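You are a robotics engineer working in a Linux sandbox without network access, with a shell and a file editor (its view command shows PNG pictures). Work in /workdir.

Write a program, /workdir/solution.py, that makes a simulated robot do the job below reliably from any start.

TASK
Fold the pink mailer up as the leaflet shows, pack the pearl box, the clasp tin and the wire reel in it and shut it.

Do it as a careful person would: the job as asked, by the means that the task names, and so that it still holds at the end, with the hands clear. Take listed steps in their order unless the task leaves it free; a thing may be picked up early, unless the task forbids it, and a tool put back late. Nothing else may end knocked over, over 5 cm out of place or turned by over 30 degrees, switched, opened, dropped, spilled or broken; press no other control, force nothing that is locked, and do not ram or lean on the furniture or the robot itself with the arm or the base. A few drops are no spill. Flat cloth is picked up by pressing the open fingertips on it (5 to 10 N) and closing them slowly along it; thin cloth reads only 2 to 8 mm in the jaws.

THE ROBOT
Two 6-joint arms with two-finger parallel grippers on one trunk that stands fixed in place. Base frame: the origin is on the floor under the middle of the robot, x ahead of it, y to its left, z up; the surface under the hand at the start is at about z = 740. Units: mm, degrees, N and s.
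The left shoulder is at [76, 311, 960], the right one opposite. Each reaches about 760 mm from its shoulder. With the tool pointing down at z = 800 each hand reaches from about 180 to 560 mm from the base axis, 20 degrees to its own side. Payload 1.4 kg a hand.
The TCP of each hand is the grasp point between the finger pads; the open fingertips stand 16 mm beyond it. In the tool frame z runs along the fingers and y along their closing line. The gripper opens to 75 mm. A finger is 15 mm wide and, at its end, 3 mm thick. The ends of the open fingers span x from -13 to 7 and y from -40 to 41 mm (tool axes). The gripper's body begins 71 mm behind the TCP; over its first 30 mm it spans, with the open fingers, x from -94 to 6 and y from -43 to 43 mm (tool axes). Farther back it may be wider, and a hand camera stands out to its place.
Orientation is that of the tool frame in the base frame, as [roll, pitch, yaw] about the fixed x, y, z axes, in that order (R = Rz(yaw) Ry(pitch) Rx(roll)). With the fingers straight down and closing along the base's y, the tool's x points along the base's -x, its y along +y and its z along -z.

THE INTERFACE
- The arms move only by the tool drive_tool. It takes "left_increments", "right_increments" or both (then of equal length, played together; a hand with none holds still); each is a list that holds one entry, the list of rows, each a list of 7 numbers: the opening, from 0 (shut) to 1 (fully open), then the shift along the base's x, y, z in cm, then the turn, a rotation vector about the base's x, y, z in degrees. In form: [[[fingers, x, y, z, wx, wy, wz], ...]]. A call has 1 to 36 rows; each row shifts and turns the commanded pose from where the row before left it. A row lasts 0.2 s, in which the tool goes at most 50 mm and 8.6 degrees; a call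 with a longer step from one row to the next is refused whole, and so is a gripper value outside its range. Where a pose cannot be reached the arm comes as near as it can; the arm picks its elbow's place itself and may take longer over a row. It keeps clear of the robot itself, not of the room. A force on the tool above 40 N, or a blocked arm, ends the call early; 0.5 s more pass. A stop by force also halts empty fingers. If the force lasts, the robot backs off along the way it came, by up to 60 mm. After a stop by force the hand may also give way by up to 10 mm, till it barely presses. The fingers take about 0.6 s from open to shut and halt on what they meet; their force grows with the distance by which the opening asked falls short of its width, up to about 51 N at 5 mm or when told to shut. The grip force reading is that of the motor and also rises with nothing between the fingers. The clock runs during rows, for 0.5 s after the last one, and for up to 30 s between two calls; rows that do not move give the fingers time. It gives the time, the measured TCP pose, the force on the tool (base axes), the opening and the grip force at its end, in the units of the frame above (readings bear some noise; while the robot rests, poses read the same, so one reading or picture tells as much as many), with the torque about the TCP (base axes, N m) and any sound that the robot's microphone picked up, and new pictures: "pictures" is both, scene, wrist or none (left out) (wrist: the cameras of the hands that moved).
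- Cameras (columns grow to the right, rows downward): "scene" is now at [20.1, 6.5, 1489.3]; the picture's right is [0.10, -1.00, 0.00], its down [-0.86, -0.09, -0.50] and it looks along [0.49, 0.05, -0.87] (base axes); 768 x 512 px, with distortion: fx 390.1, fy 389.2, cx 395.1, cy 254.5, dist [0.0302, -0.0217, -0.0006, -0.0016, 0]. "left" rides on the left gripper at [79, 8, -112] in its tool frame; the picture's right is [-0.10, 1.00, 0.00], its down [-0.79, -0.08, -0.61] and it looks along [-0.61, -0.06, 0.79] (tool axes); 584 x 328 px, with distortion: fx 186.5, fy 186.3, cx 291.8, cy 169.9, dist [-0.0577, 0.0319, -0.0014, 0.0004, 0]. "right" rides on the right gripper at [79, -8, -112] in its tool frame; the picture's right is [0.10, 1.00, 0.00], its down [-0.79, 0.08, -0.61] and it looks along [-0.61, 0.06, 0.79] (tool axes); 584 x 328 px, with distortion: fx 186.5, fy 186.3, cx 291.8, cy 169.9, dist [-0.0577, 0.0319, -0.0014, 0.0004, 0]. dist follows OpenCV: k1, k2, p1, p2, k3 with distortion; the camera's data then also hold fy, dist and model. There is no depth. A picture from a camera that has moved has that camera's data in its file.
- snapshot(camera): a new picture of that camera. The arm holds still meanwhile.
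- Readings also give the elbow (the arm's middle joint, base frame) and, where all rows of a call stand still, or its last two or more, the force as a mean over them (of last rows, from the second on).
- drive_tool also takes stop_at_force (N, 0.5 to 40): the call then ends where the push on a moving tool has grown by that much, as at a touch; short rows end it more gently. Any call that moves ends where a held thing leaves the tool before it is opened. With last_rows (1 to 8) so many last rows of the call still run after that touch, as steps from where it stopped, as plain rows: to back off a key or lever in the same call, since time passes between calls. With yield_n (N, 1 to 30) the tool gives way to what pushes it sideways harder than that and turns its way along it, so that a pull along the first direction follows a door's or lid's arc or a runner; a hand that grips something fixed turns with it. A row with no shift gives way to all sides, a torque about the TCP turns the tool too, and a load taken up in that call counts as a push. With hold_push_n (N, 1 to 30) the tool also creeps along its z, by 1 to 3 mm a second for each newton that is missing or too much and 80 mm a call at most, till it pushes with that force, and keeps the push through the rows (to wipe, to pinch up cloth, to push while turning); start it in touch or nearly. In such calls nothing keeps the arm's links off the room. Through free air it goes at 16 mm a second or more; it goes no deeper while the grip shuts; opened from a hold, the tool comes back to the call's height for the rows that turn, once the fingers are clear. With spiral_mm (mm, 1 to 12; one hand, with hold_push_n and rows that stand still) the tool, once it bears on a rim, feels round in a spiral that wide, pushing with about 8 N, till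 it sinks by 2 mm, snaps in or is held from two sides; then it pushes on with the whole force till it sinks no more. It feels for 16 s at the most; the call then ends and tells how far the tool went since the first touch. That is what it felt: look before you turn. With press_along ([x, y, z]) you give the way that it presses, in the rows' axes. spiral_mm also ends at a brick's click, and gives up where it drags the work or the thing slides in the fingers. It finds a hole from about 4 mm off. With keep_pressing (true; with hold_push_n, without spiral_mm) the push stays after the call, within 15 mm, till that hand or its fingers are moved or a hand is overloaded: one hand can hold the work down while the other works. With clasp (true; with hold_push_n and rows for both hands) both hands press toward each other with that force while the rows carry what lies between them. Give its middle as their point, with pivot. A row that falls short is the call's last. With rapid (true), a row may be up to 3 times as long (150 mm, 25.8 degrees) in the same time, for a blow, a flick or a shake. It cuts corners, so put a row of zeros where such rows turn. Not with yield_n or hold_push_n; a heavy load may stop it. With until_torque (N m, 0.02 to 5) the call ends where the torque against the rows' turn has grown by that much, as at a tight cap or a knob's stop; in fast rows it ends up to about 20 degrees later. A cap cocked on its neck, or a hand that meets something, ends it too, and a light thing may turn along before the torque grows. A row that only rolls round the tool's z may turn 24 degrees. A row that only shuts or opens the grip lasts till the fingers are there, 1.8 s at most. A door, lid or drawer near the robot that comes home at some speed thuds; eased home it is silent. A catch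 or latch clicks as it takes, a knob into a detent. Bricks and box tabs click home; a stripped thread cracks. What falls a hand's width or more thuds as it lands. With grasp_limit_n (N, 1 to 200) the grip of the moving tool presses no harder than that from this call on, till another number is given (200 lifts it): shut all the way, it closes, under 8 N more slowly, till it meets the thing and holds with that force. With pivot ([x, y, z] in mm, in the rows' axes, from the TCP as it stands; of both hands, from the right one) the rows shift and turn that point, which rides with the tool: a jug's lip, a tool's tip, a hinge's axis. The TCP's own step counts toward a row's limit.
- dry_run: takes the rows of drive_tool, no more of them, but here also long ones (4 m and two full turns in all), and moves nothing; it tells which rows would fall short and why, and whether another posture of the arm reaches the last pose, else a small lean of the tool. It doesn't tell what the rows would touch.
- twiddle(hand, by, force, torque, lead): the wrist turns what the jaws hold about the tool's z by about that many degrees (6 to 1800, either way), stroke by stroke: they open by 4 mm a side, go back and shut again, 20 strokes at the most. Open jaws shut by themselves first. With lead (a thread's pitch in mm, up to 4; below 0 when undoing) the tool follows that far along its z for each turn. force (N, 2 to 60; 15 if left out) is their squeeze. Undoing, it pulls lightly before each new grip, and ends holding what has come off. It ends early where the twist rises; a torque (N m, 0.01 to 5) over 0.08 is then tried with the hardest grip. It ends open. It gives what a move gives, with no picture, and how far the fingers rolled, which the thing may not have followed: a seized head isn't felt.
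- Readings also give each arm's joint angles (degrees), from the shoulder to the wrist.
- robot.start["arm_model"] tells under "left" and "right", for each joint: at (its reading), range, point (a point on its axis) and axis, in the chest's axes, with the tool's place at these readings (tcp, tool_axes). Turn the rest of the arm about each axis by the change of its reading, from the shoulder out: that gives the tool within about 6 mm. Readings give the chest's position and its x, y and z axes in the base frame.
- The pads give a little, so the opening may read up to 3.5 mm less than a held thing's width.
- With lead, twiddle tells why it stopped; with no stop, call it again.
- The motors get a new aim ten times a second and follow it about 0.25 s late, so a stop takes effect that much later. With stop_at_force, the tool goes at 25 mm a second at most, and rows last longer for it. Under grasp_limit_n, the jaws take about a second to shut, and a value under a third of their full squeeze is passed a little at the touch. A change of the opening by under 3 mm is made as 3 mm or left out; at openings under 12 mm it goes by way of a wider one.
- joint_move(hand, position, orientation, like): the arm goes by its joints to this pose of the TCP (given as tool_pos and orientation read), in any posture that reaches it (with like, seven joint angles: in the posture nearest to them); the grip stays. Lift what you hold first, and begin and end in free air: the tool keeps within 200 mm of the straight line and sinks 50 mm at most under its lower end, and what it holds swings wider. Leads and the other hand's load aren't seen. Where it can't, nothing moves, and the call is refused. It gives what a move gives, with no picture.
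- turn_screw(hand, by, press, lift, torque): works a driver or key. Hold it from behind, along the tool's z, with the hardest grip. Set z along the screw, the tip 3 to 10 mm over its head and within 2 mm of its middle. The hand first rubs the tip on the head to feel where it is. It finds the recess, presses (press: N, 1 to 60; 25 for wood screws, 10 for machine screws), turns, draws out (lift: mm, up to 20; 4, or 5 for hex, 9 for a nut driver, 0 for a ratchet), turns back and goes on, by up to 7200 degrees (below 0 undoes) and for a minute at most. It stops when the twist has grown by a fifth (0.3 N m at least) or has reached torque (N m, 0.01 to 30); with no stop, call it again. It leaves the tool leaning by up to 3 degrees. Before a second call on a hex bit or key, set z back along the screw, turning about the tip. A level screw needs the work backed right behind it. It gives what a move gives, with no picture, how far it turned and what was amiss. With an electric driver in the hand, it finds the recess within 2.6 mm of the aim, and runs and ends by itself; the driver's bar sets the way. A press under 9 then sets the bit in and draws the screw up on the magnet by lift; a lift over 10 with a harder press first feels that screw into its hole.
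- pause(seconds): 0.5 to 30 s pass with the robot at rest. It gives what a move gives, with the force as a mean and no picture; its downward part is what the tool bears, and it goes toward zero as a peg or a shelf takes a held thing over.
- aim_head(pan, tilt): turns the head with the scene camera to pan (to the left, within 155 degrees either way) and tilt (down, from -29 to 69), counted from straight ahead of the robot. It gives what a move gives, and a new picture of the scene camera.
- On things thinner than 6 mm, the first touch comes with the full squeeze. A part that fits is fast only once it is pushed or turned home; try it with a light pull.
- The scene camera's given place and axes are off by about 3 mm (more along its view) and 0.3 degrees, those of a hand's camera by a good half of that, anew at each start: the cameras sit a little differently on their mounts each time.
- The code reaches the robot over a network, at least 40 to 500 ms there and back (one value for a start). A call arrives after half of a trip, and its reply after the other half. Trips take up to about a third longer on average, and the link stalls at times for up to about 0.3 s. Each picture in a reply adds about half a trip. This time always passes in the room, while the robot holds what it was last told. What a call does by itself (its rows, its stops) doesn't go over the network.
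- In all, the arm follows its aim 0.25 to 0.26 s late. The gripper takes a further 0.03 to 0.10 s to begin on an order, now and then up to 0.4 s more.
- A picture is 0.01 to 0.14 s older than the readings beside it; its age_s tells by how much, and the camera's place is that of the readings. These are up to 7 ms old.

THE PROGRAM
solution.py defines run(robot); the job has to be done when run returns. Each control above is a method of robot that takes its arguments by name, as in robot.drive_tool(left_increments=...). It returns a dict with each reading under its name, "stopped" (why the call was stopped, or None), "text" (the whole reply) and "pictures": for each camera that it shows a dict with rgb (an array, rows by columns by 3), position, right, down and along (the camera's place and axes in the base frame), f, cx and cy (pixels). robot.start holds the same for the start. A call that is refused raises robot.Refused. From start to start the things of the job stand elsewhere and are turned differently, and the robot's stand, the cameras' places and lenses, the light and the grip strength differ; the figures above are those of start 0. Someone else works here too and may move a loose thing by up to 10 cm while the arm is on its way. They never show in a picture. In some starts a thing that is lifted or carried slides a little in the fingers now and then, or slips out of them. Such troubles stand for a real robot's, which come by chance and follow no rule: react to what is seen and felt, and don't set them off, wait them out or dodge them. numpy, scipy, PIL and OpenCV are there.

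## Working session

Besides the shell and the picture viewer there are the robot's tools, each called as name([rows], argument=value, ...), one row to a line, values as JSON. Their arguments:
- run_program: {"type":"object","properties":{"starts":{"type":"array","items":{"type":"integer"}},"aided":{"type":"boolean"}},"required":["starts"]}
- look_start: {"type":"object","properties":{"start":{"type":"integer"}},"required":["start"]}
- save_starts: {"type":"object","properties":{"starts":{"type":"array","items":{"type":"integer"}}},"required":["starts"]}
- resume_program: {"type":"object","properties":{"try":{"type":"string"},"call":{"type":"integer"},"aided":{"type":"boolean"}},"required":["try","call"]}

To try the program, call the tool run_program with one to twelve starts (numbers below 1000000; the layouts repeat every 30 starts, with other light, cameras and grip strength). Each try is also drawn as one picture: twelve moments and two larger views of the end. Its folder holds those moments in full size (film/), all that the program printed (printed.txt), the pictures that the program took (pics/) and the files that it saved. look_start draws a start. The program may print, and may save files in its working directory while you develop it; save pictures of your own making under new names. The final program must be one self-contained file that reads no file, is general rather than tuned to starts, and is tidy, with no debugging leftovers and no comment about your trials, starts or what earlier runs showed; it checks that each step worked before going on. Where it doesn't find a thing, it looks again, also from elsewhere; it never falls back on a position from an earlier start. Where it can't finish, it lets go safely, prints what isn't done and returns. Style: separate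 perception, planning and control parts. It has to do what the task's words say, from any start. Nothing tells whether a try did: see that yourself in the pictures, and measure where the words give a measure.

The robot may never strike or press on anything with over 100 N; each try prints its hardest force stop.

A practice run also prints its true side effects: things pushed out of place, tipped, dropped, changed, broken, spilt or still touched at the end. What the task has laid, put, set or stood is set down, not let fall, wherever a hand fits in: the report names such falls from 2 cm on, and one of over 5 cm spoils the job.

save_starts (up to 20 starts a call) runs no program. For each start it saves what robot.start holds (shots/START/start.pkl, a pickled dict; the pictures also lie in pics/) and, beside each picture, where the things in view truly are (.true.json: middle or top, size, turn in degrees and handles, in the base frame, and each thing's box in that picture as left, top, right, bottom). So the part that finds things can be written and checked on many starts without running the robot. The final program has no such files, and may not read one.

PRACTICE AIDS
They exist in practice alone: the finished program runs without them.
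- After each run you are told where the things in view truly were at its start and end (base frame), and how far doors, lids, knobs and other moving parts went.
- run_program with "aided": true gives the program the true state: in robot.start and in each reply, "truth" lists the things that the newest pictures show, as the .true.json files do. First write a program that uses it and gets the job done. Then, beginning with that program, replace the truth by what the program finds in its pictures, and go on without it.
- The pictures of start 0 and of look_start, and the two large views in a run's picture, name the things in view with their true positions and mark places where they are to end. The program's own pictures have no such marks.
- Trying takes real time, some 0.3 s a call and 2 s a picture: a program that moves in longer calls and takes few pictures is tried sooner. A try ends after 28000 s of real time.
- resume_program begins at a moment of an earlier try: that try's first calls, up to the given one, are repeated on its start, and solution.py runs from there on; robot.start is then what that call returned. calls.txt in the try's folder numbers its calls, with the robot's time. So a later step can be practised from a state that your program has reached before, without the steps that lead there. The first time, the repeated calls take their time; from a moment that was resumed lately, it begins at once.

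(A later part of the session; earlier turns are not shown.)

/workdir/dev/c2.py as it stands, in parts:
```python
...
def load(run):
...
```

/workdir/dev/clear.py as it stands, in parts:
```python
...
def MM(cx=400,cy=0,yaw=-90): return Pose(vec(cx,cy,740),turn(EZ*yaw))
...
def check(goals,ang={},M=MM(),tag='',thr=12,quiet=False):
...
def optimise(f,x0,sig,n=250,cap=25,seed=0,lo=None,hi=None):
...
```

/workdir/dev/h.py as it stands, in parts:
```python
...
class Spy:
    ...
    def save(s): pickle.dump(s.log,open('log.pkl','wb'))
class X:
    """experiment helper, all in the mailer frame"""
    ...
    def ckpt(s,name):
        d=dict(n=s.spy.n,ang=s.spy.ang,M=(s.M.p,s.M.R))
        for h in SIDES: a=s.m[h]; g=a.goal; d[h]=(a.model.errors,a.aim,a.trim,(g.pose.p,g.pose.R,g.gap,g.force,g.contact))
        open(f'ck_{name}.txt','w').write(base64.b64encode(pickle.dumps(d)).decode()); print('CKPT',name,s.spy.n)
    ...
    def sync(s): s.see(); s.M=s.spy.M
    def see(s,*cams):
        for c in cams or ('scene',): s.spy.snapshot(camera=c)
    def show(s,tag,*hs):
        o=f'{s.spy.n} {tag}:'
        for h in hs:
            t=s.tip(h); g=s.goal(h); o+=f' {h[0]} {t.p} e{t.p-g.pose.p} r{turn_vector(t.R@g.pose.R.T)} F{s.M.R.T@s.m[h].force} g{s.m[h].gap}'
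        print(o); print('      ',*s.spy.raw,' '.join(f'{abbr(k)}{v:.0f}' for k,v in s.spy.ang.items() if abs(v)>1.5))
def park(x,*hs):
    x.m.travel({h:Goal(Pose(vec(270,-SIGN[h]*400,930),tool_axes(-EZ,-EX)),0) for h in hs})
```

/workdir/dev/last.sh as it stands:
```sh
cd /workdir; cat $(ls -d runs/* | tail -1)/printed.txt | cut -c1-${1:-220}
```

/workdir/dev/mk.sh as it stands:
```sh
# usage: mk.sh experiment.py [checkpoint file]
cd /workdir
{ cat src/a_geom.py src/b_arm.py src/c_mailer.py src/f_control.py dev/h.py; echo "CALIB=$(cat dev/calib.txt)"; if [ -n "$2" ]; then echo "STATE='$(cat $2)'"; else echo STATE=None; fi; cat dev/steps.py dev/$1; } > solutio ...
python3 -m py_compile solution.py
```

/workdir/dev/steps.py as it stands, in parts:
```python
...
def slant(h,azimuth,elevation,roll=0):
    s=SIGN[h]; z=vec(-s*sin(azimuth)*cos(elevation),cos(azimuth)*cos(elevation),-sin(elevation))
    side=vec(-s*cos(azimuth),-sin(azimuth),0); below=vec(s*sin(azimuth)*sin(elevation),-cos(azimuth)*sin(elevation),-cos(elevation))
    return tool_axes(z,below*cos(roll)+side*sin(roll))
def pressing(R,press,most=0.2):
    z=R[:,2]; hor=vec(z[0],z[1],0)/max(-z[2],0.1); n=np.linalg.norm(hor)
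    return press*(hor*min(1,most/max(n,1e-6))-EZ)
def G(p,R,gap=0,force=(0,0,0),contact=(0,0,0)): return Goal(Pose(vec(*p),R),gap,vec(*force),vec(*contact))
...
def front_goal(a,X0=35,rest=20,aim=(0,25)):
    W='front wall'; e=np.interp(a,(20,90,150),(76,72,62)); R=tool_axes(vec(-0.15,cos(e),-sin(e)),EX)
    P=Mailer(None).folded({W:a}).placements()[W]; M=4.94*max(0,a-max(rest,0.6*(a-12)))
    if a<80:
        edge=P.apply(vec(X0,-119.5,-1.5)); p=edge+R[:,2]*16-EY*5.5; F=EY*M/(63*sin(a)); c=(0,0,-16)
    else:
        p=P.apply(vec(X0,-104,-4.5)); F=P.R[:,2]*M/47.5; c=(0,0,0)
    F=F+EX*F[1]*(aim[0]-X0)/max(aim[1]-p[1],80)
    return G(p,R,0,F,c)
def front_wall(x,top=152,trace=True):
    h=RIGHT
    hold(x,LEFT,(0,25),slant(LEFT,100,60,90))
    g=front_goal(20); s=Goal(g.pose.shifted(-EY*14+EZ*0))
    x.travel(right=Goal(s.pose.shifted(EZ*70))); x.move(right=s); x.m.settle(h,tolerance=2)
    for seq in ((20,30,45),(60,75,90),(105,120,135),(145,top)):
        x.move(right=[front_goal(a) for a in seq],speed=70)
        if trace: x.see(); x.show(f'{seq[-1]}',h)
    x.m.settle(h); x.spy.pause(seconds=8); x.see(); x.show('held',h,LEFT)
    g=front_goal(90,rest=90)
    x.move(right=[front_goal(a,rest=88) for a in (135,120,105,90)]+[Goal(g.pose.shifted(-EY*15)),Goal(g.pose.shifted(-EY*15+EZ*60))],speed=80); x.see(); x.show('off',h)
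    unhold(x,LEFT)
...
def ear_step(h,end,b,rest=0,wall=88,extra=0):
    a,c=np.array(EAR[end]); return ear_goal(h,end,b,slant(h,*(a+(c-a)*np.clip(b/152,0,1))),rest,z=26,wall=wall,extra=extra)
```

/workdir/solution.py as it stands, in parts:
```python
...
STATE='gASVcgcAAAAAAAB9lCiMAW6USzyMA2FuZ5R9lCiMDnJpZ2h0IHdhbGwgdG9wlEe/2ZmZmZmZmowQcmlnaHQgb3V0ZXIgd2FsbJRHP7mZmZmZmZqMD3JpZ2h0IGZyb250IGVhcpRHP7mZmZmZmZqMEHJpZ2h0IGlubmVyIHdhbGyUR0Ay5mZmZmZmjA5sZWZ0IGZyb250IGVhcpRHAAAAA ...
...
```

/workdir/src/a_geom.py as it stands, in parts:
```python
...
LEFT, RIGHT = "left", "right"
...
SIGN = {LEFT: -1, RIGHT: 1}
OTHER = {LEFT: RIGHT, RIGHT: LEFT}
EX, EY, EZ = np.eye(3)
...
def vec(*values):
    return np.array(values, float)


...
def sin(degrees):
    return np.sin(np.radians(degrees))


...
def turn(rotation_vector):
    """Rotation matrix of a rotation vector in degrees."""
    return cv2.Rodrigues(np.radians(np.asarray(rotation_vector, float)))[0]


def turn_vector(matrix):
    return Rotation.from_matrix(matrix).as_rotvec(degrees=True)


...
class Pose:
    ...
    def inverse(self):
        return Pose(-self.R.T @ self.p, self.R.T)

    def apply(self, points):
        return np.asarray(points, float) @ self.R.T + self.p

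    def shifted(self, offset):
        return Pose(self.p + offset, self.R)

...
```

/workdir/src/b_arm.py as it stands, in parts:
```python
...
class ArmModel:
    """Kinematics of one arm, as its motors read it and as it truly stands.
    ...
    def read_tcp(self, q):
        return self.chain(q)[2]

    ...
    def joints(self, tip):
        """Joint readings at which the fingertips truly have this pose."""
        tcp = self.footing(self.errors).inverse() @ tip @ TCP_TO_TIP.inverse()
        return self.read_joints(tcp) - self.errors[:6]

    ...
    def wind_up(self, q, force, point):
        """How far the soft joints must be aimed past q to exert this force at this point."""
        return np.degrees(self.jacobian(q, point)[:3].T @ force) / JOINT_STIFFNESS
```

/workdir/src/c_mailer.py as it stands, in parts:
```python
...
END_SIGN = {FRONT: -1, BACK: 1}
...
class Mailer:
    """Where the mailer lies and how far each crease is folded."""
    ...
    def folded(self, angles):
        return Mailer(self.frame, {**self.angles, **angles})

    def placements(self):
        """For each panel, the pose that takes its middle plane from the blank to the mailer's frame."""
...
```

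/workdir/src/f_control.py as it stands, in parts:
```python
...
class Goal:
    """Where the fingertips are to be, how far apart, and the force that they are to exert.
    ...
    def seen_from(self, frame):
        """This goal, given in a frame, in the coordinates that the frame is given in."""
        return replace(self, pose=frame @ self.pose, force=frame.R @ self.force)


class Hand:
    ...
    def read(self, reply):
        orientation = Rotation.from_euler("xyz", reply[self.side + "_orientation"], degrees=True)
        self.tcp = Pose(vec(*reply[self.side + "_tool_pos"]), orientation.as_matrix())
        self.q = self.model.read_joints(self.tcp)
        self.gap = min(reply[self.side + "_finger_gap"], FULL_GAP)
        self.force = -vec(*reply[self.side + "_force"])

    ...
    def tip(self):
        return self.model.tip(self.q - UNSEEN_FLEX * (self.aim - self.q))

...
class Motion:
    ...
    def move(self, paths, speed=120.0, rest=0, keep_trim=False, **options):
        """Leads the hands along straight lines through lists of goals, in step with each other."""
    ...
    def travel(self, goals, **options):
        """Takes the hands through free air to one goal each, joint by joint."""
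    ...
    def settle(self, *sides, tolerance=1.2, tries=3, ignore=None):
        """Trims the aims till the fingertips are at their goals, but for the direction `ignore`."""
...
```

```bash
cd /workdir && cat >> dev/steps.py <<'EOF'
def holder(h,X,Y,az,el,roll,press=15,gap=0,z=3):
    R=slant(h,az,el,roll); return Goal(Pose(vec(-SIGN[h]*X,Y,z),R),gap,pressing(R,press,0.1))
def press_on(x,h,g,way):
    way=[vec(-SIGN[h]*a,b,c) for a,b,c in way]
    x.travel(**{h:Goal(g.pose.shifted(way[0]),g.gap)}); x.move(**{h:[Goal(g.pose.shifted(w),g.gap) for w in way[1:]+[EZ*6]]}); x.m.settle(h,tolerance=2)
    x.move(**{h:[Goal(g.pose.shifted(-EZ),g.gap),g]},speed=80,keep_trim=True); x.show('hold',h); x.held=(h,g,way)
def let_go(x):
    h,g,way=x.held; P=Pose(x.tip(h).p,g.pose.R)
    x.move(**{h:[Goal(P,g.gap),Goal(P.shifted(EZ*8),g.gap)]+[Goal(g.pose.shifted(w),g.gap) for w in way[::-1]]},speed=100)
def push(x,goals,share=0.8,**kw):
    h,g,_=x.held
    x.move(**{OTHER[h]:goals,h:[replace(g,force=g.force-share*p.force*vec(1,1,0)) for p in goals]},**kw)
def wall_moment(a,rest): return 4.94*max(0,a-max(rest,0.6*(a-12)))+25*max(0,a-137)
def front_goal(a,rest=15,X0=28,r=50):
    W='front wall'; P=Mailer(None).folded({W:a}).placements()[W]
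    p=P.apply(vec(X0,-56.5-r,-5)); p[2]=max(p[2],8); F=P.R[:,2]*wall_moment(a,rest)/r
    return G(p,slant(RIGHT,50,32,-75),0,F-EX*0.25*F[1])
def front_wall(x,top=152,trace=True):
    h=RIGHT; press_on(x,LEFT,holder(LEFT,-20,33,54,52,-44),[(-30,-40,110),(-5,-10,50)])
    g=front_goal(5); s=Goal(g.pose.shifted(-EY*28))
    x.travel(right=Goal(s.pose.shifted(EZ*70))); x.move(right=s); x.m.settle(h)
    x.move(right=Goal(g.pose.shifted(-EY*4)),speed=40,keep_trim=True)
    for seq in ((20,30,45),(60,75,90),(105,120,135),(143,top)):
        push(x,[front_goal(a) for a in seq],speed=60,keep_trim=True)
        if trace: x.see(); x.show(f'{seq[-1]}',h)
    x.spy.pause(seconds=6); x.see(); x.show('held',h,LEFT)
    g=front_goal(80,rest=90)
    push(x,[front_goal(a,rest=88) for a in (135,120,105,90)]+[Goal(g.pose.shifted(-EY*15)),Goal(g.pose.shifted(vec(40,-25,60)))],speed=80); x.see(); x.show('off',h)
    park(x,RIGHT); let_go(x)
def ears(x,h,top=150,trace=True,ends=('back','front')):
    press_on(x,OTHER[h],holder(OTHER[h],-58,-9,14,62,12),[(-10,-30,110),(0,-5,50)]); s=SIGN[h]
    for end in ends:
        w=x.spy.ang[end+' wall']; e=END_SIGN[end]
        g=ear_step(h,end,0,wall=w,extra=22); out=Goal(g.pose.shifted(vec(s*50,0,25)))
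        x.travel(**{h:out}); x.move(**{h:g}); x.m.settle(h,tolerance=2)
        for seq in ((0,20,45),(70,90),(110,130),(140,top)):
            push(x,[ear_step(h,end,b,wall=w) for b in seq],speed=60)
            if trace: x.see(); x.show(f'{end} {seq[-1]}',h)
        x.m.settle(h); x.spy.pause(seconds=4); x.see(); x.show('held',h)
        g=ear_step(h,end,70,90,wall=w)
        push(x,[ear_step(h,end,b,90,wall=w) for b in (130,110,90)]+[g,Goal(g.pose.shifted(vec(s*70,-20,50)))],speed=80); x.see(); x.show('off',h)
    park(x,h); let_go(x)
EOF
cat > /tmp/k.py <<'EOF'
exec(open('/workdir/dev/clear.py').read())
M=MM(430)
base={'front wall':15,'back wall':88,'right inner wall':18,'left inner wall':18,'right lid wing':22,'left lid wing':5}
H=holder(LEFT,-20,33,54,52,-44)
g=front_goal(5); check({LEFT:H,RIGHT:Goal(g.pose.shifted(-EY*28))},base,M,'in')
for a in (20,45,70,90,120,152): check({LEFT:H,RIGHT:front_goal(a)},{**base,'front wall':a},M,str(a))
for w in [(-30,-40,110),(-5,-10,50),(-2,-5,25)]: check({LEFT:Goal(H.pose.shifted(vec(*w)))},{**base,'front wall':90},M,str(w))
H=holder(LEFT,-58,-9,14,62,12)
for w in [(-10,-30,110),(0,-5,50),(0,0,25)]: check({LEFT:Goal(H.pose.shifted(vec(*w)))},{**base,'front wall':90},M,str(w))
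for end in ('back','front'):
    g=ear_step(RIGHT,end,0,extra=22); check({RIGHT:Goal(g.pose.shifted(vec(50,0,25)))},{**base,'front wall':90},M,end); check({RIGHT:g},{**base,'front wall':90},M,end)
    for b in (0,45,90,152): check({LEFT:H,RIGHT:ear_step(RIGHT,end,b)},{**base,'front wall':90,f'right {end} ear':b},M,str(b))
EOF
python3 /tmp/k.py
cat > dev/e24.py <<'EOF'
def run(robot):
    x=X(robot,8,STATE)
    try:
        x.sync(); x.show('go')
        front_wall(x); park(x,LEFT,RIGHT); x.sync(); x.show('end'); x.ckpt('walls')
        ears(x,RIGHT); park(x,LEFT,RIGHT); x.sync(); x.show('end'); x.ckpt('ears1')
        ears(x,LEFT,trace=False); park(x,LEFT,RIGHT); x.sync(); x.show('end'); x.ckpt('ears')
    finally: x.spy.save()
EOF
sh dev/mk.sh e24.py runs/046_start8/ck_back.txt
```

```text
in  l q[ 35.  41. 113. -10.  79. -59.] mg59 wind109 r q[ 61.  47. 160. -85.  99. -69.] mg3 wind0 | r.wx -5, r.fore-plate 0, r.j5-plate 0, r.motor-plate 0, r.wrist-plate 0
20  l q[ 35.  41. 113. -10.  79. -59.] mg59 wind109 r q[ 54.  44. 157. -80.  94. -73.] mg8 wind5 | r.finger-front wall -0, r.motor-plate 0, r.wrist-plate 0, r.fore-plate 4, r.wx 10
45  l q[ 35.  41. 113. -10.  79. -59.] mg59 wind109 r q[ 52.  37. 158. -72.  92. -74.] mg12 wind25 | r.wrist-plate 0, r.finger-front wall 4, r.motor-plate 5
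70  l q[ 35.  41. 113. -10.  79. -59.] mg59 wind109 r q[ 49.  32. 156. -66.  89. -75.] mg18 wind30 | r.finger-front wall 7, r.wrist-plate 10
90  l q[ 35.  41. 113. -10.  79. -59.] mg59 wind109 r q[ 46.  31. 153. -62.  87. -77.] mg22 wind27 | l.body-front wall 10, r.finger-front wall 12
120  l q[ 35.  41. 113. -10.  79. -59.] mg59 wind109 r q[ 43.  33. 149. -60.  84. -79.] mg26 wind11 | l.body-front wall 2, body-finger 11
152  l q[ 35.  41. 113. -10.  79. -59.] mg59 wind109 r q[ 40.  39. 144. -61.  81. -80.] mg27 wind78 | body-finger 11, l.finger-front wall 11
(-30, -40, 110)  l q[ 35.  16. 120.   7.  78. -59.] mg55 wind0 | 
(-5, -10, 50)  l q[ 35.  31. 114.  -2.  79. -59.] mg59 wind0 | 
(-2, -5, 25)  l q[ 35.  36. 114.  -6.  79. -59.] mg59 wind0 | 
(-10, -30, 110)  l q[ 36.  18. 112.  24. 100.  32.] mg63 wind0 | 
(0, -5, 50)  l q[ 35.  29. 111.  14. 100.  31.] mg64 wind0 | 
(0, 0, 25)  l q[ 35.  33. 111.   9. 100.  30.] mg64 wind0 | 
back  r q[  -1.   46.   92.   38.   34. -115.] mg3 wind0 | 
back  r q[   5.   48.   97.   22.   35. -104.] mg14 wind0 | r.finger-right back ear 11
0  l q[ 35.  37. 112.   4. 100.  30.] mg61 wind72 r q[   6.   44.  104.   18.   35. -103.] mg15 wind0 | r.finger-right back ear -3, l.body-front wall 12
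45  l q[ 35.  37. 112.   4. 100.  30.] mg61 wind72 r q[ 12.  33. 124.  -6.  48. -92.] mg26 wind6 | r.finger-right back ear -1, l.body-front wall 12
90  l q[ 35.  37. 112.   4. 100.  30.] mg61 wind72 r q[ 22.  29. 131. -15.  64. -84.] mg34 wind10 | r.finger-right back ear 6, l.body-front wall 12
152  l q[ 35.  37. 112.   4. 100.  30.] mg61 wind72 r q[ 33.  34. 119.  -6.  83. -79.] mg39 wind24 | l.body-front wall 12
front  r q[  5.  15. 137.  16.  47. -72.] mg38 wind0 | 
front  r q[ 15.  21. 139.  -0.  50. -59.] mg36 wind0 | 
0  l q[ 35.  37. 112.   4. 100.  30.] mg61 wind72 r q[ 14.  24. 133.   3.  50. -61.] mg42 wind0 | r.finger-right front ear 5, l.body-front wall 12
45  l q[ 35.  37. 112.   4. 100.  30.] mg61 wind72 r q[ 14.  29. 124.   9.  49. -63.] mg47 wind7 | r.finger-right front ear 4, l.body-front wall 12
90  l q[ 35.  37. 112.   4. 100.  30.] mg61 wind72 r q[ 17.  32. 117.  11.  50. -61.] mg46 wind8 | r.finger-right front ear 5, l.body-front wall 12
152  l q[ 35.  37. 112.   4. 100.  30.] mg61 wind72 r q[ 24.  32. 118.   7.  51. -56.] mg47 wind19 | r.finger-right front ear 3, l.body-front wall 12
```

```bash
cd /workdir && cat >> dev/steps.py <<'EOF'
def front_goal(a,rest=15,X0=28,r=50):
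    W='front wall'; P=Mailer(None).folded({W:a}).placements()[W]; M=wall_moment(a,rest); T=(20,70,110,150)
    R=slant(RIGHT,np.interp(a,T,(30,40,50,50)),np.interp(a,T,(73,62,42,32)),np.interp(a,T,(-60,-65,-75,-75)))
    if a<65:
        p=P.apply(vec(X0,-119.5,-1.5))+R[:,2]*14-EY*5.5; p[2]=max(p[2],7); F=EY*M/(63*sin(a)); c=(0,0,-14)
    else:
        p=P.apply(vec(X0,-56.5-r,-5)); F=P.R[:,2]*M/r; c=(0,0,0)
    return G(p,R,0,F-EX*0.25*F[1],c)
EOF
cat > /tmp/k.py <<'EOF'
exec(open('/workdir/dev/clear.py').read())
M=MM(430)
base={'front wall':15,'back wall':88,'right inner wall':18,'left inner wall':18,'right lid wing':22,'left lid wing':5}
def f(X,Y,az,el,roll):
    return [[(d,f'{a}:'+n) for d,n in check({LEFT:holder(LEFT,X,Y,az,el,roll),RIGHT:front_goal(a)},{**base,'front wall':a},M,quiet=True) if n[:2]!='r.'] for a in (70,90,105,120,135,152)]
p=optimise(f,(-25,33,54,52,-34),[6,3,8,6,12],n=200,lo=(-40,5,0,30,-120),hi=(0,36,100,90,120))
H=holder(LEFT,*p)
g=front_goal(15); check({LEFT:H,RIGHT:Goal(g.pose.shifted(-EY*14))},base,M,'in')
for a in (20,45,70,90,120,152): check({LEFT:H,RIGHT:front_goal(a)},{**base,'front wall':a},M,str(a))
EOF
python3 /tmp/k.py
```

```text
[-27, 32, 54, 53, -39] [(0, '105:l.body-front wall'), (4, '120:l.body-front wall'), (11, '105:l.j5-tuck'), (11, '120:l.j5-tuck'), (11, '135:l.j5-tuck'), (11, '152:l.j5-tuck')]
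in  l q[ 34.  41. 112.  -8.  78. -55.] mg60 wind104 r q[ 57.  32. 119.  14.  98. -34.] mg56 wind0 | wrist-j5 4, fore-j5 7, l.j5-tuck 11
20  l q[ 34.  41. 112.  -8.  78. -55.] mg60 wind104 r q[ 55.  33. 117.  15.  97. -36.] mg58 wind9 | wrist-j5 -7, fore-j5 3, motor-j5 5, r.finger-front wall 5, l.j5-tuck 11
45  l q[ 34.  41. 112.  -8.  78. -55.] mg60 wind104 r q[ 54.  27. 121.  10.  97. -45.] mg54 wind21 | wrist-j5 2, fore-j5 4, r.finger-front wall 6, l.j5-tuck 11
70  l q[ 34.  41. 112.  -8.  78. -55.] mg60 wind104 r q[ 51.  24. 126.   3.  95. -55.] mg49 wind34 | r.finger-front wall 5, l.j5-tuck 11
90  l q[ 34.  41. 112.  -8.  78. -55.] mg60 wind104 r q[ 48.  22. 136. -15.  92. -67.] mg39 wind34 | r.finger-front wall 10, l.j5-tuck 11, l.body-front wall 12
120  l q[ 34.  41. 112.  -8.  78. -55.] mg60 wind104 r q[ 43.  28. 144. -42.  85. -79.] mg31 wind14 | l.body-front wall 4, l.j5-tuck 11
152  l q[ 34.  41. 112.  -8.  78. -55.] mg60 wind104 r q[ 40.  39. 144. -61.  81. -80.] mg27 wind78 | l.j5-tuck 11, l.finger-front wall 11
```

```bash
cd /workdir && cat >> dev/steps.py <<'EOF'
def front_goal(a,rest=15,X0=28,r=50,S=(75,64,-20),E=(50,32,-75)):
    W='front wall'; P=Mailer(None).folded({W:a}).placements()[W]; M=wall_moment(a,rest)
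    R=slant(RIGHT,*(vec(*S)+(vec(*E)-S)*np.clip((a-45)/105,0,1)))
    if a<65:
        p=P.apply(vec(X0,-119.5,-1.5))+R[:,2]*14-EY*5.5; p[2]=max(p[2],7); F=EY*M/(63*sin(a)); c=(0,0,-14)
    else:
        p=P.apply(vec(X0,-56.5-r,-5)); F=P.R[:,2]*M/r; c=(0,0,0)
    return G(p,R,0,F-EX*0.25*F[1],c)
EOF
cat > /tmp/k.py <<'EOF'
exec(open('/workdir/dev/clear.py').read())
import sys
M=MM(430)
base={'front wall':15,'back wall':88,'right inner wall':18,'left inner wall':18,'right lid wing':22,'left lid wing':5}
def f(X,Y,az,el,roll):
    return [[(d,f'{a}:'+n) for d,n in check({LEFT:holder(LEFT,X,Y,az,el,roll),RIGHT:front_goal(a,X0=max(X+55,-25))},{**base,'front wall':a},M,quiet=True) if n[:2]!='r.'] for a in (20,90,105,120,135,152)]
for x0 in eval(sys.argv[1]): optimise(f,x0,[8,3,8,6,12],n=150,lo=(-80,5,-20,30,-130),hi=(0,36,130,90,130))
EOF
(python3 /tmp/k.py "[(-70,35,59,46,-34),(-70,30,40,60,-70),(-50,35,70,40,-10)]" > /tmp/a.txt &  python3 /tmp/k.py "[(-70,25,20,60,40),(-60,25,60,50,-100),(-50,30,75,35,-50)]" > /tmp/b.txt; wait); cat /tmp/a.txt /tmp/b.txt
```

```text
[-80, 34, 64, 47, -27] [(3, '120:l.body-left front ear'), (5, '105:l.body-left front ear'), (9, '105:l.body-left lid wing'), (9, '120:l.body-left lid wing'), (9, '135:l.body-left lid wing'), (9, '152:l.body-left lid wing')]
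[-36, 31, 44, 55, -34] [(1, '105:l.body-front wall'), (6, '20:wrist-j5'), (8, '90:l.body-front wall'), (8, '120:l.body-front wall'), (8, '135:l.finger-front wall'), (8, '152:l.finger-front wall')]
[-80, 25, 71, 48, -22] [(4, '105:l.body-left front ear'), (6, '120:l.body-left front ear'), (10, '105:l.body-left lid wing'), (10, '120:l.body-left lid wing'), (10, '135:l.body-left lid wing'), (10, '152:l.body-left lid wing')]
[-59, 26, 1, 54, 3] [(-4, '20:wrist-j5'), (-1, '20:fore-j5'), (-1, '20:motor-j5'), (0, '90:motor-body'), (2, '90:wrist-body'), (3, '20:cam-finger')]
[-50, 28, 48, 56, -34] [(2, '105:l.body-front wall'), (8, '20:wrist-j5'), (8, '105:l.j5-tuck'), (8, '120:l.j5-tuck'), (8, '135:l.j5-tuck'), (8, '152:l.j5-tuck')]
[-80, 23, 78, 47, -30] [(6, '105:l.body-left front ear'), (7, '120:l.body-left front ear'), (9, '152:l.finger-front wall'), (10, '105:l.body-left lid wing'), (10, '120:l.body-left lid wing'), (10, '135:l.body-left lid wing')]
```

```bash
cd /workdir && sed -i "s/return \[\[(d,f'{a}:'+n)/return [[(d+(14 if 'tuck' in n else 8 if 'lid' in n else 0),f'{a}:'+n)/" /tmp/k.py && (python3 /tmp/k.py "[(-70,35,59,50,-34),(-60,32,55,56,-50),(-30,35,60,56,-40)]" > /tmp/a.txt &  python3 /tmp/k.py "[(-80,23,78,47,-30),(-50,28,48,56,-34),(-50,30,75,50,-50)]" > /tmp/b.txt; wait); cat /tmp/a.txt /tmp/b.txt
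```

```text
[-80, 25, 78, 50, -26] [(9, '120:l.body-left front ear'), (10, '105:l.body-left front ear'), (13, '152:l.finger-front wall'), (13, '105:l.body-left lid wing'), (13, '120:l.body-left lid wing'), (13, '135:l.body-left lid wing')]
[-80, 27, 74, 52, -24] [(8, '120:l.body-left front ear'), (10, '105:l.body-left front ear'), (12, '105:l.body-left lid wing'), (12, '120:l.body-left lid wing'), (12, '135:l.body-left lid wing'), (12, '152:l.body-left lid wing')]
[-13, 35, 53, 58, -37] [(6, '105:l.body-front wall'), (7, '120:l.body-front wall'), (13, '105:l.j5-tuck'), (13, '120:l.j5-tuck'), (13, '135:l.j5-tuck'), (13, '152:l.j5-tuck')]
[-80, 24, 78, 51, -25] [(9, '120:l.body-left front ear'), (10, '105:l.body-left front ear'), (12, '152:l.finger-front wall'), (13, '105:l.body-left lid wing'), (13, '120:l.body-left lid wing'), (13, '135:l.body-left lid wing')]
[-27, 24, 49, 60, -27] [(5, '105:l.body-front wall'), (7, '152:l.finger-front wall'), (9, '135:l.finger-front wall'), (10, '90:l.body-front wall'), (11, '20:wrist-j5'), (13, '105:l.j5-tuck')]
[-80, 24, 75, 52, -21] [(9, '105:l.body-left front ear'), (9, '120:l.body-left front ear'), (13, '152:l.finger-front wall'), (13, '105:l.body-left lid wing'), (13, '120:l.body-left lid wing'), (13, '135:l.body-left lid wing')]
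```

```bash
cd /workdir && cat >> dev/steps.py <<'EOF'
def front_wall(x,top=152,trace=True):
    h=RIGHT; press_on(x,LEFT,holder(LEFT,-78,25,77,51,-25),[(-40,-25,110),(-5,-5,50)]); fg=lambda a,**k: front_goal(a,X0=-28,**k)
    g=fg(15); s=Goal(g.pose.shifted(-EY*16))
    x.travel(right=Goal(s.pose.shifted(EZ*70))); x.move(right=s); x.m.settle(h,tolerance=2)
    for seq in ((20,30,45),(60,75,90),(105,120,135),(143,top)):
        push(x,[fg(a) for a in seq],speed=60)
        if trace: x.see(); x.show(f'{seq[-1]}',h)
    x.m.settle(h); x.spy.pause(seconds=6); x.see(); x.show('held',h,LEFT)
    g=fg(80,rest=90)
    push(x,[fg(a,rest=88) for a in (135,120,105,90)]+[Goal(g.pose.shifted(-EY*15)),Goal(g.pose.shifted(vec(40,-25,60)))],speed=80); x.see(); x.show('off',h)
    park(x,RIGHT); let_go(x)
EOF
cat > /tmp/k.py <<'EOF'
exec(open('/workdir/dev/clear.py').read())
M=MM(430)
base={'front wall':15,'back wall':88,'right inner wall':18,'left inner wall':18,'right lid wing':22,'left lid wing':5}
H=holder(LEFT,-78,25,77,51,-25)
g=front_goal(15,X0=-28); check({LEFT:H,RIGHT:Goal(g.pose.shifted(-EY*16))},base,M,'in');check({LEFT:H,RIGHT:Goal(g.pose.shifted(-EY*16+EZ*70))},base,M,'in')
for a in (20,45,70,90,120,152): check({LEFT:H,RIGHT:front_goal(a,X0=-28)},{**base,'front wall':a},M,str(a))
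for w in [(-40,-25,110),(-5,-5,50),(-2,-5,25)]: check({LEFT:Goal(H.pose.shifted(vec(*w)))},{**base,'front wall':90},M,str(w))
EOF
python3 /tmp/k.py; sh dev/mk.sh e24.py runs/046_start8/ck_back.txt
```

```text
in  l q[ 22.  39. 113.   3.  59. -72.] mg46 wind88 r q[ 55.  33. 119.   4.  82. -38.] mg56 wind0 | l.body-left lid wing 4, l.j5-tuck 5
in  l q[ 22.  39. 113.   3.  59. -72.] mg46 wind88 r q[ 55.  23. 114.  19.  82. -38.] mg61 wind0 | l.body-left lid wing 4, l.j5-tuck 5
20  l q[ 22.  39. 113.   3.  59. -72.] mg46 wind88 r q[ 53.  34. 115.   6.  81. -40.] mg60 wind10 | r.finger-front wall 4, l.body-left lid wing 4, l.j5-tuck 5
45  l q[ 22.  39. 113.   3.  59. -72.] mg46 wind88 r q[ 52.  32. 112.  12.  80. -41.] mg63 wind24 | r.finger-front wall 4, l.body-left lid wing 4, l.j5-tuck 5
70  l q[ 22.  39. 113.   3.  59. -72.] mg46 wind88 r q[ 48.  28. 119.   2.  79. -51.] mg56 wind37 | r.finger-front wall 2, l.body-left lid wing 4, l.j5-tuck 5
90  l q[ 22.  39. 113.   3.  59. -72.] mg46 wind88 r q[ 47.  27. 124. -10.  79. -57.] mg51 wind38 | l.body-left lid wing 4, l.j5-tuck 5, r.finger-front wall 6
120  l q[ 22.  39. 113.   3.  59. -72.] mg46 wind88 r q[ 47.  30. 132. -30.  82. -66.] mg43 wind17 | l.body-left lid wing 4, l.j5-tuck 5, l.body-left front ear 8
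152  l q[ 22.  39. 113.   3.  59. -72.] mg46 wind88 r q[ 47.  42. 135. -55.  88. -76.] mg33 wind86 | l.body-left lid wing 4, l.j5-tuck 5
(-40, -25, 110)  l q[ 18.  18. 115.  25.  57. -77.] mg41 wind0 | 
(-5, -5, 50)  l q[ 22.  30. 113.  12.  59. -73.] mg45 wind0 | l.body-left lid wing 6
(-2, -5, 25)  l q[ 22.  34. 114.   7.  59. -72.] mg46 wind0 | l.body-left lid wing 5, l.j5-tuck 11
```

resume_program(try="046_start8", call=127, aided=true)

```text
start 8: the program ran to its end; ended at 444 s after 110 calls; force stops 0; side effects: none; picture: runs/047_start8/film.png
truly, at the start (base frame, mm): pink mailer middle [394.0, -21.0, 741.0], turned -88.0 degrees; pearl box middle [666.0, 266.0, 748.0], turned 91.0 degrees; pink mailer inside top [398.0, -21.0, 743.0], turned -88.0 degrees; clasp tin middle [423.0, 296.0, 748.0], turned 148.0 degrees; wire reel middle [491.0, -398.0, 748.0], turned 29.0 degrees; pink mailer right wall top middle [400.0, -186.0, 741.0], turned to 0.0 degrees (shut 90.0, open 0.0); pink mailer right outer wall middle [399.0, -151.0, 741.0], turned to -0.0 degrees (shut 90.0, open 0.0); pink mailer right front ear middle [312.0, -144.0, 741.0], turned to -0.0 degrees (shut 90.0, open 0.0); pink mailer right inner wall middle [402.0, -220.0, 741.0], turned to 0.0 degrees (shut 90.0, open 0.0); pink mailer left front ear middle [303.0, 95.0, 741.0], turned to -0.0 degrees (shut 90.0, open 0.0); pink mailer left outer wall middle [389.0, 109.0, 741.0], turned to -0.0 degrees (shut 90.0, open 0.0); pink mailer left wall top middle [387.0, 144.0, 741.0], turned to 0.0 degrees (shut 90.0, open 0.0); pink mailer right back ear middle [485.0, -138.0, 741.0], turned to 0.0 degrees (shut 90.0, open 0.0); pink mailer left inner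 wall middle [386.0, 178.0, 741.0], turned to 0.0 degrees (shut 90.0, open 0.0); pink mailer front wall middle [306.0, -25.0, 741.0], turned to 0.0 degrees (shut 90.0, open 0.0); pink mailer left back ear middle [476.0, 102.0, 741.0], turned to 0.0 degrees (shut 90.0, open 0.0)
truly, at the end (base frame, mm): pink mailer middle [504.0, -1.0, 741.0], turned -99.0 degrees; pearl box middle [666.0, 266.0, 748.0], turned 91.0 degrees; pink mailer inside top [508.0, -2.0, 743.0], turned -99.0 degrees; clasp tin middle [423.0, 296.0, 748.0], turned 148.0 degrees; wire reel middle [491.0, -398.0, 748.0], turned 29.0 degrees; pink mailer right inner wall middle [473.0, -196.0, 751.0], turned to 18.4 degrees (shut 90.0, open 0.0); pink mailer right wall top middle [479.0, -164.0, 742.0], turned to 0.2 degrees (shut 90.0, open 0.0); pink mailer left front ear middle [465.0, 125.0, 773.0], turned to 18.5 degrees (shut 90.0, open 0.0); pink mailer left inner wall middle [535.0, 194.0, 750.0], turned to 16.4 degrees (shut 90.0, open 0.0); pink mailer right front ear middle [447.0, -91.0, 778.0], turned to 83.9 degrees (shut 90.0, open 0.0); pink mailer right outer wall middle [484.0, -130.0, 742.0], turned to 0.0 degrees (shut 90.0, open 0.0); pink mailer left wall top middle [530.0, 162.0, 742.0], turned to 0.2 degrees (shut 90.0, open 0.0); pink mailer right lid wing middle [575.0, -122.0, 856.0], turned to 22.4 degrees (shut 90.0, open 0.0); pink mailer right back ear middle [532.0, -106.0, 778.0], turned to 81.0 degrees (shut 90.0, open 0.0); pink mailer left outer wall middle [524.0, 127.0, 742.0], turned to 0.0 degrees (shut 90.0, open 0.0)
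truly, parts that move: pink mailer right wall top turns from 90 (shut) to 0 (open) degrees: 0 at the start, -0.4 to 0.3 on the way, 0.2 at the end; pink mailer right outer wall turns from 90 (shut) to 0 (open) degrees: -0 at the start, -0 to 0.2 on the way, 0 at the end; pink mailer right front ear turns from 90 (shut) to 0 (open) degrees: -0 at the start, -2 to 161.4 on the way, 83.9 at the end; pink mailer right inner wall turns from 90 (shut) to 0 (open) degrees: 0 at the start, 0 to 18.9 on the way, 18.4 at the end; pink mailer left front ear turns from 90 (shut) to 0 (open) degrees: -0 at the start, -3.1 to 41.8 on the way, 18.5 at the end; pink mailer left outer wall turns from 90 (shut) to 0 (open) degrees: -0 at the start, -0 to 0.8 on the way, 0 at the end; pink mailer left wall top turns from 90 (shut) to 0 (open) degrees: 0 at the start, 0 to 0.8 on the way, 0.2 at the end; pink mailer right back ear turns from 90 (shut) to 0 (open) degrees: 0 at the start, -19.8 to 149.2 on the way, 81 at the end
BE142 LIW16 FW71 LBE-8 RLW22 BW67
176 off: r [185.1   2.6  85.2] e[ 1.7 -3.   1.9] r[-0.7  0.3 -0.2] F[ 0.6  2.4 -0.7] g0.0
       [486.0, 5.0, 741.0] -89.0 0 RFE-2 RIW18 LFE-3 RBE81 LIW16 FW71 LBE-8 RLW22 BW67
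180 front 45: r [131.5 -52.   30.9] e[  4.7 -10.3  -3.3] r[-1.7 -1.  -0.9] F[-1.6  4.7  0.2] g0.0
       [486.0, 5.0, 741.0] -89.0 0 RFE22 RIW18 LFE-3 RBE81 LIW16 FW88 LBE-8 RLW22 BW67
182 front 90: r [100.5 -31.7  41.4] e[ 0.5 -4.3  2.2] r[-0.6  0.2 -0.4] F[-1.7  1.3  1.4] g0.0
       [486.0, 5.0, 741.0] -89.0 0 RFE93 RIW18 LFE-3 RBE81 LIW16 FW71 LBE-8 RLW22 BW67
184 front 130: r [ 70.3 -43.4  38.4] e[ -2.8 -10.2   1.1] r[-1.8  0.9  0.1] F[-0.7  0.9 -1.4] g0.0
       [486.0, 5.0, 741.0] -89.0 0 RFE136 RIW18 LFE-3 RBE81 LIW16 FW61 LBE-8 RLW22 BW67
186 front 150: r [ 60.6 -57.8  31.7] e[ -2.3 -15.7  -2.4] r[-3.2  0.5 -0. ] F[-0.9 -2.3 -0.8] g0.0
       [486.0, 5.0, 741.0] -89.0 0 RFE161 RIW18 LFE-3 RBE81 LIW16 FW58 LBE-8 RLW22 BW67
191 held: r [ 60.9 -42.4  35.1] e[-2.  -0.3  1. ] r[0.3 0.1 0.2] F[ 0.1  0.2 -0.5] g0.0
       [486.0, 5.0, 741.0] -89.0 0 RFE144 RIW18 LFE-3 RBE81 LIW16 FW58 LBE-8 RLW22 BW67
193 off: r [183.9 -49.7  92. ] e[0.5 1.5 4.1] r[ 0.2  0.2 -0.5] F[ 0.9 -1.9  1.2] g0.0
       [486.0, 5.0, 741.0] -89.0 0 RFE84 RIW18 LFE-3 RBE81 LIW16 FW58 LBE-8 RLW22 BW67
197 end:
       [486.0, 5.0, 741.0] -89.0 0 RFE84 RIW18 LFE-3 RBE81 LIW16 FW58 LBE-8 RLW22 BW67
CKPT ears1 197
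202 hold: r [55.9 -8.7  4.8] e[-2.1  0.3  1.8] r[-0.   0.8  0.3] F[  0.6  -1.4 -15.3] g0.0
       [486.0, 5.0, 741.0] -89.0 0 RFE84 RIW18 LFE-3 RBE81 LIW16 FW58 LBE-8 RLW22 BW67
   MARGIN left [-185.    91.5   39.9] [  -2.3   58.    72.5   44.5   32.4 -116.6]
215 held: l [-62.4  44.   35.2] e[ 0.5 -0.2  0.3] r[0.1 0.  0. ] F[ 0.   0.8 -1.7] g0.0
       [487.0, 4.0, 741.0] -90.0 0 RFE84 RIW18 LFE-3 RBE81 LIW16 FW58 LBE144 RLW22 BW69
217 off: l [-185.3   15.1   92.4] e[-1.9  1.5  3. ] r[-0.2 -0.6  0.4] F[-0.2 -1.4  0. ] g0.0
       [487.0, 4.0, 741.0] -90.0 0 RFE84 RIW18 LFE-3 RBE81 LIW16 FW58 LBE84 RLW22 BW69
231 held: l [-63.2 -48.5  35.4] e[-0.3  1.  -1.1] r[ 0.1 -0.4 -0.1] F[ 2.1  4.1 -1.4] g0.0
       [496.0, -2.0, 741.0] -93.0 0 RFE84 RIW18 LFE18 RBE81 LIW16 FW92 LBE84 RLW22 BW70
233 off: l [-185.6  -62.3   93.8] e[-2.2 -2.6  1.3] r[-0.2 -0.2  0.5] F[-0.5  0.5  1.3] g0.0
       [504.0, -1.0, 741.0] -99.0 0 RFE84 RIW18 LFE18 RBE81 LIW16 FW72 LBE84 RLW22 BW70
237 end:
       [504.0, -1.0, 741.0] -99.0 0 RFE84 RIW18 LFE18 RBE81 LIW16 FW72 LBE84 RLW22 BW70
CKPT ears 237
```

```bash
cd /workdir && sh dev/last.sh 170 | head -42
```

```text
128 go:
       [429.0, 0.0, 741.0] -90.0 0 RIW18 RBE-8 LIW16 FW15 RLW23 BW84
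131 hold: l [-76.3  23.5   5.6] e[ 1.7 -1.5  2.6] r[-0.6  0.3  0.1] F[  1.6   0.1 -15. ] g0.0
       [430.0, -1.0, 741.0] -90.0 0 RIW18 RBE-8 LIW16 FW15 LBE-8 RLW23 BW84
135 45: r [ -35.6 -110.3   30.9] e[-1.7 -4.3 -1.5] r[-0.4  0.2  0.7] F[ 2.5 -0.3  3.8] g0.0
       [430.0, -1.0, 741.0] -90.0 0 RIW18 RBE-8 LIW16 FW32 LBE-8 RLW23 BW84
137 90: r [-31.2 -57.5  59.9] e[-3.2  4.   8.4] r[0.9 0.8 0.3] F[-0.6  3.3  0.1] g0.0
       [435.0, -3.0, 741.0] -87.0 0 RIW18 RBE-8 LIW16 FW88 LBE-8 RLW23 BW84
139 135: r [-32.8 -20.9  47.2] e[-4.8  3.8  6.8] r[ 1.   1.2 -0.1] F[-0.1  0.5 -4.7] g0.0
       [435.0, -3.0, 741.0] -87.0 0 RIW18 RBE-8 LIW16 FW129 LBE-8 RLW23 BW84
   ! 140 stopped in row 4 (left hand): the arm was blocked (hand on something outside); the commanded pose is now the measured one
141 152: r [-38.4 -10.4  45. ] e[0. 0. 0.] r[0. 0. 0.] F[-0.5  1.4 -0.7] g0.0
       [485.0, 5.0, 742.0] -89.0 0 RFE-2 RIW18 LFE-3 RBE-8 LIW16 FW82 LBE-8 RLW23 BW81
143 held: r [-38.4 -10.4  45. ] e[0. 0. 0.] r[0. 0. 0.] F[-0.5  1.4 -0.7] g0.0 l [-72.7  33.4   9.5] e[0. 0. 0.] r[0. 0. 0.] F[1.  0.4 0.2] g0.0
       [488.0, 4.0, 741.0] -90.0 0 RFE-2 RIW18 LFE-3 RBE-8 LIW16 FW75 LBE-8 RLW23 BW80
145 off: r [  19.9 -100.5   93.4] e[  7.9  -5.4 -16.5] r[-2.9 -2.   0.3] F[ 0.7 -0.6  1. ] g0.0
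       [488.0, 4.0, 741.0] -90.0 0 RFE-2 RIW18 LFE-3 RBE-8 LIW16 FW72 LBE-8 RLW23 BW80
151 end:
       [486.0, 5.0, 741.0] -89.0 0 RFE-2 RIW18 LFE-3 RBE-8 LIW16 FW71 LBE-8 RLW22 BW80
CKPT walls 151
156 hold: l [-58.   -7.6   5.3] e[-0.   1.4  2.3] r[ 0.2 -0.4 -0.3] F[  0.6   3.  -15.8] g0.0
       [486.0, 5.0, 741.0] -89.0 0 RFE-2 RIW18 LFE-3 RBE-8 LIW16 FW71 LBE-8 RLW22 BW80
163 back 45: r [136.3  45.4  34.8] e[9.4 8.8 3.4] r[ 1.6 -1.  -1.5] F[-1.5 -3.9  1.6] g0.0
       [486.0, 5.0, 741.0] -89.0 0 RFE-2 RIW18 LFE-3 RBE31 LIW16 FW71 LBE-8 RLW23 BW94
165 back 90: r [98.2 18.2 36.2] e[-1.8 -3.4  2.2] r[-0.4  0.9  0.2] F[-1.  -1.2 -0.3] g0.0
       [486.0, 5.0, 741.0] -89.0 0 RFE-2 RIW18 LFE-3 RBE96 LIW16 FW71 LBE-8 RLW23 BW83
167 back 130: r [64.2 30.6 42.2] e[-8.9  3.   9.2] r[1.6 1.7 0.9] F[-0.7  0.3 -0.9] g0.0
       [486.0, 5.0, 741.0] -89.0 0 RFE-2 RIW18 LFE-3 RBE132 LIW16 FW71 LBE-8 RLW23 BW71
169 back 150: r [56.3 46.8 44. ] e[-6.6  9.8 12.7] r[2.8 1.5 0.3] F[-2.1  4.  -1.6] g0.0
       [486.0, 5.0, 741.0] -89.0 0 RFE-2 RIW18 LFE-3 RBE149 LIW16 FW71 LBE-8 RLW23 BW67
174 held: r [62.3 35.6 29.8] e[-0.6 -1.4 -1.5] r[-0.2 -0.1  0.1] F[-1.6  1.6  0.1] g0.0
       [486.0, 5.0, 741.0] -89.0 0 RFE-2 RIW18 LFE-3 RBE142 LIW16 FW71 LBE-8 RLW22 BW67
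176 off: r [185.1   2.6  85.2] e[ 1.7 -3.   1.9] r[-0.7  0.3 -0.2] F[ 0.6  2.4 -0.7] g0.0
       [486.0, 5.0, 741.0] -89.0 0 RFE-2 RIW18 LFE-3 RBE81 LIW16 FW71 LBE-8 RLW22 BW67
180 front 45: r [131.5 -52.   30.9] e[  4.7 -10.3  -3.3] r[-1.7 -1.  -0.9] F[-1.6  4.7  0.2] g0.0
       [486.0, 5.0, 741.0] -89.0 0 RFE22 RIW18 LFE-3 RBE81 LIW16 FW88 LBE-8 RLW22 BW67
182 front 90: r [100.5 -31.7  41.4] e[ 0.5 -4.3  2.2] r[-0.6  0.2 -0.4] F[-1.7  1.3  1.4] g0.0
       [486.0, 5.0, 741.0] -89.0 0 RFE93 RIW18 LFE-3 RBE81 LIW16 FW71 LBE-8 RLW22 BW67
184 front 130: r [ 70.3 -43.4  38.4] e[ -2.8 -10.2   1.1] r[-1.8  0.9  0.1] F[-0.7  0.9 -1.4] g0.0
       [486.0, 5.0, 741.0] -89.0 0 RFE136 RIW18 LFE-3 RBE81 LIW16 FW61 LBE-8 RLW22 BW67
186 front 150: r [ 60.6 -57.8  31.7] e[ -2.3 -15.7  -2.4] r[-3.2  0.5 -0. ] F[-0.9 -2.3 -0.8] g0.0
       [486.0, 5.0, 741.0] -89.0 0 RFE161 RIW18 LFE-3 RBE81 LIW16 FW58 LBE-8 RLW22 BW67
```

```bash
cd /workdir && cat > /tmp/k.py <<'EOF'
exec(open('/workdir/dev/clear.py').read())
M=MM(435)
H=holder(LEFT,-78,25,77,51,-25); m=ArmModel(LEFT)
for a in (90,120,135,143,152):
    p=front_goal(a,X0=-28); g=replace(H,force=H.force-0.8*p.force*vec(1,1,0)); w=g.seen_from(M); q=m.joints(w.pose); d=1.06*m.wind_up(q,w.force,w.pose.p)
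    A,B=m.read_tcp(q),m.read_tcp(q+d); print(a,p.force,d,np.linalg.norm(A.p-B.p),np.linalg.norm(turn_vector(A.R@B.R.T)))
import json,glob
acc={}
for f in glob.glob('/workdir/shots/*/pics/*scene.true.json'):
    T=json.load(open(f)); T=T['things'] if isinstance(T,dict) else T
    b=[t for t in T if t['name']=='pink mailer'][0]; F=Pose(vec(*b['centre'][:2],740),turn(EZ*b['yaw'])).inverse()
    for t in T:
        if 'now' in t: acc.setdefault(t['name'],[]).append(F.apply(vec(*t['centre'])))
np.set_printoptions(precision=1)
for k,v in acc.items(): print(k,len(v),np.mean(v,0))
print([t for t in T if 'now' in t][0])
EOF
python3 /tmp/k.py
```

```text
90 [-1.  4.  0.] [ 1.  5.  4. 11.  1.  2.] 113.91222532247114 21.29462165548541
120 [-1.  5. -3.] [ 1.  5.  4. 12.  0.  2.] 116.70964671117488 21.92321224514389
135 [-1.  4. -4.] [ 1.  5.  4. 11.  1.  2.] 113.95768279706115 21.304813481649752
143 [-1.  6. -7.] [ 1.  5.  4. 13. -0.  2.] 122.33568311132628 23.195721679237796
152 [ -2.   7. -13.] [ 2.  6.  4. 14. -1.  2.] 128.78053936235366 24.666553101547986
pink mailer right front ear 25 [119.9 -86.5   1. ]
pink mailer right outer wall 26 [129.9   0.2   1. ]
pink mailer right wall top 23 [164.9   0.2   1. ]
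pink mailer right inner wall 21 [199.1   0.1   1. ]
pink mailer front wall 26 [  0.1 -87.7   1. ]
pink mailer left front ear 27 [-120.   -86.6    1. ]
pink mailer right back ear 23 [119.9  86.8   1. ]
pink mailer left wall top 25 [-164.9    0.2    1. ]
pink mailer left outer wall 27 [-130.1    0.     1. ]
pink mailer left inner wall 25 [-199.2    0.1    1. ]
pink mailer back wall 27 [-0.  88.3  1. ]
pink mailer right lid wing 12 [110.1 174.9   1. ]
pink mailer lid 12 [ -0.  174.6   1. ]
pink mailer left back ear 14 [-119.8   87.1    1. ]
pink mailer tuck flap 9 [  0.1 257.3   1. ]
pink mailer left lid wing 8 [-110.1  175.     1. ]
{'name': 'pink mailer front wall', 'centre': [246.0, -8.0, 741.0], 'moves': 'turns', 'axis': [-0.39, 0.92, 0.0], 'pivot': [275.0, 4.0, 741.0], 'now': 0.0, 'shut_open': [90.0, 0.0], 'box': [384, 291, 487, 334]}
```

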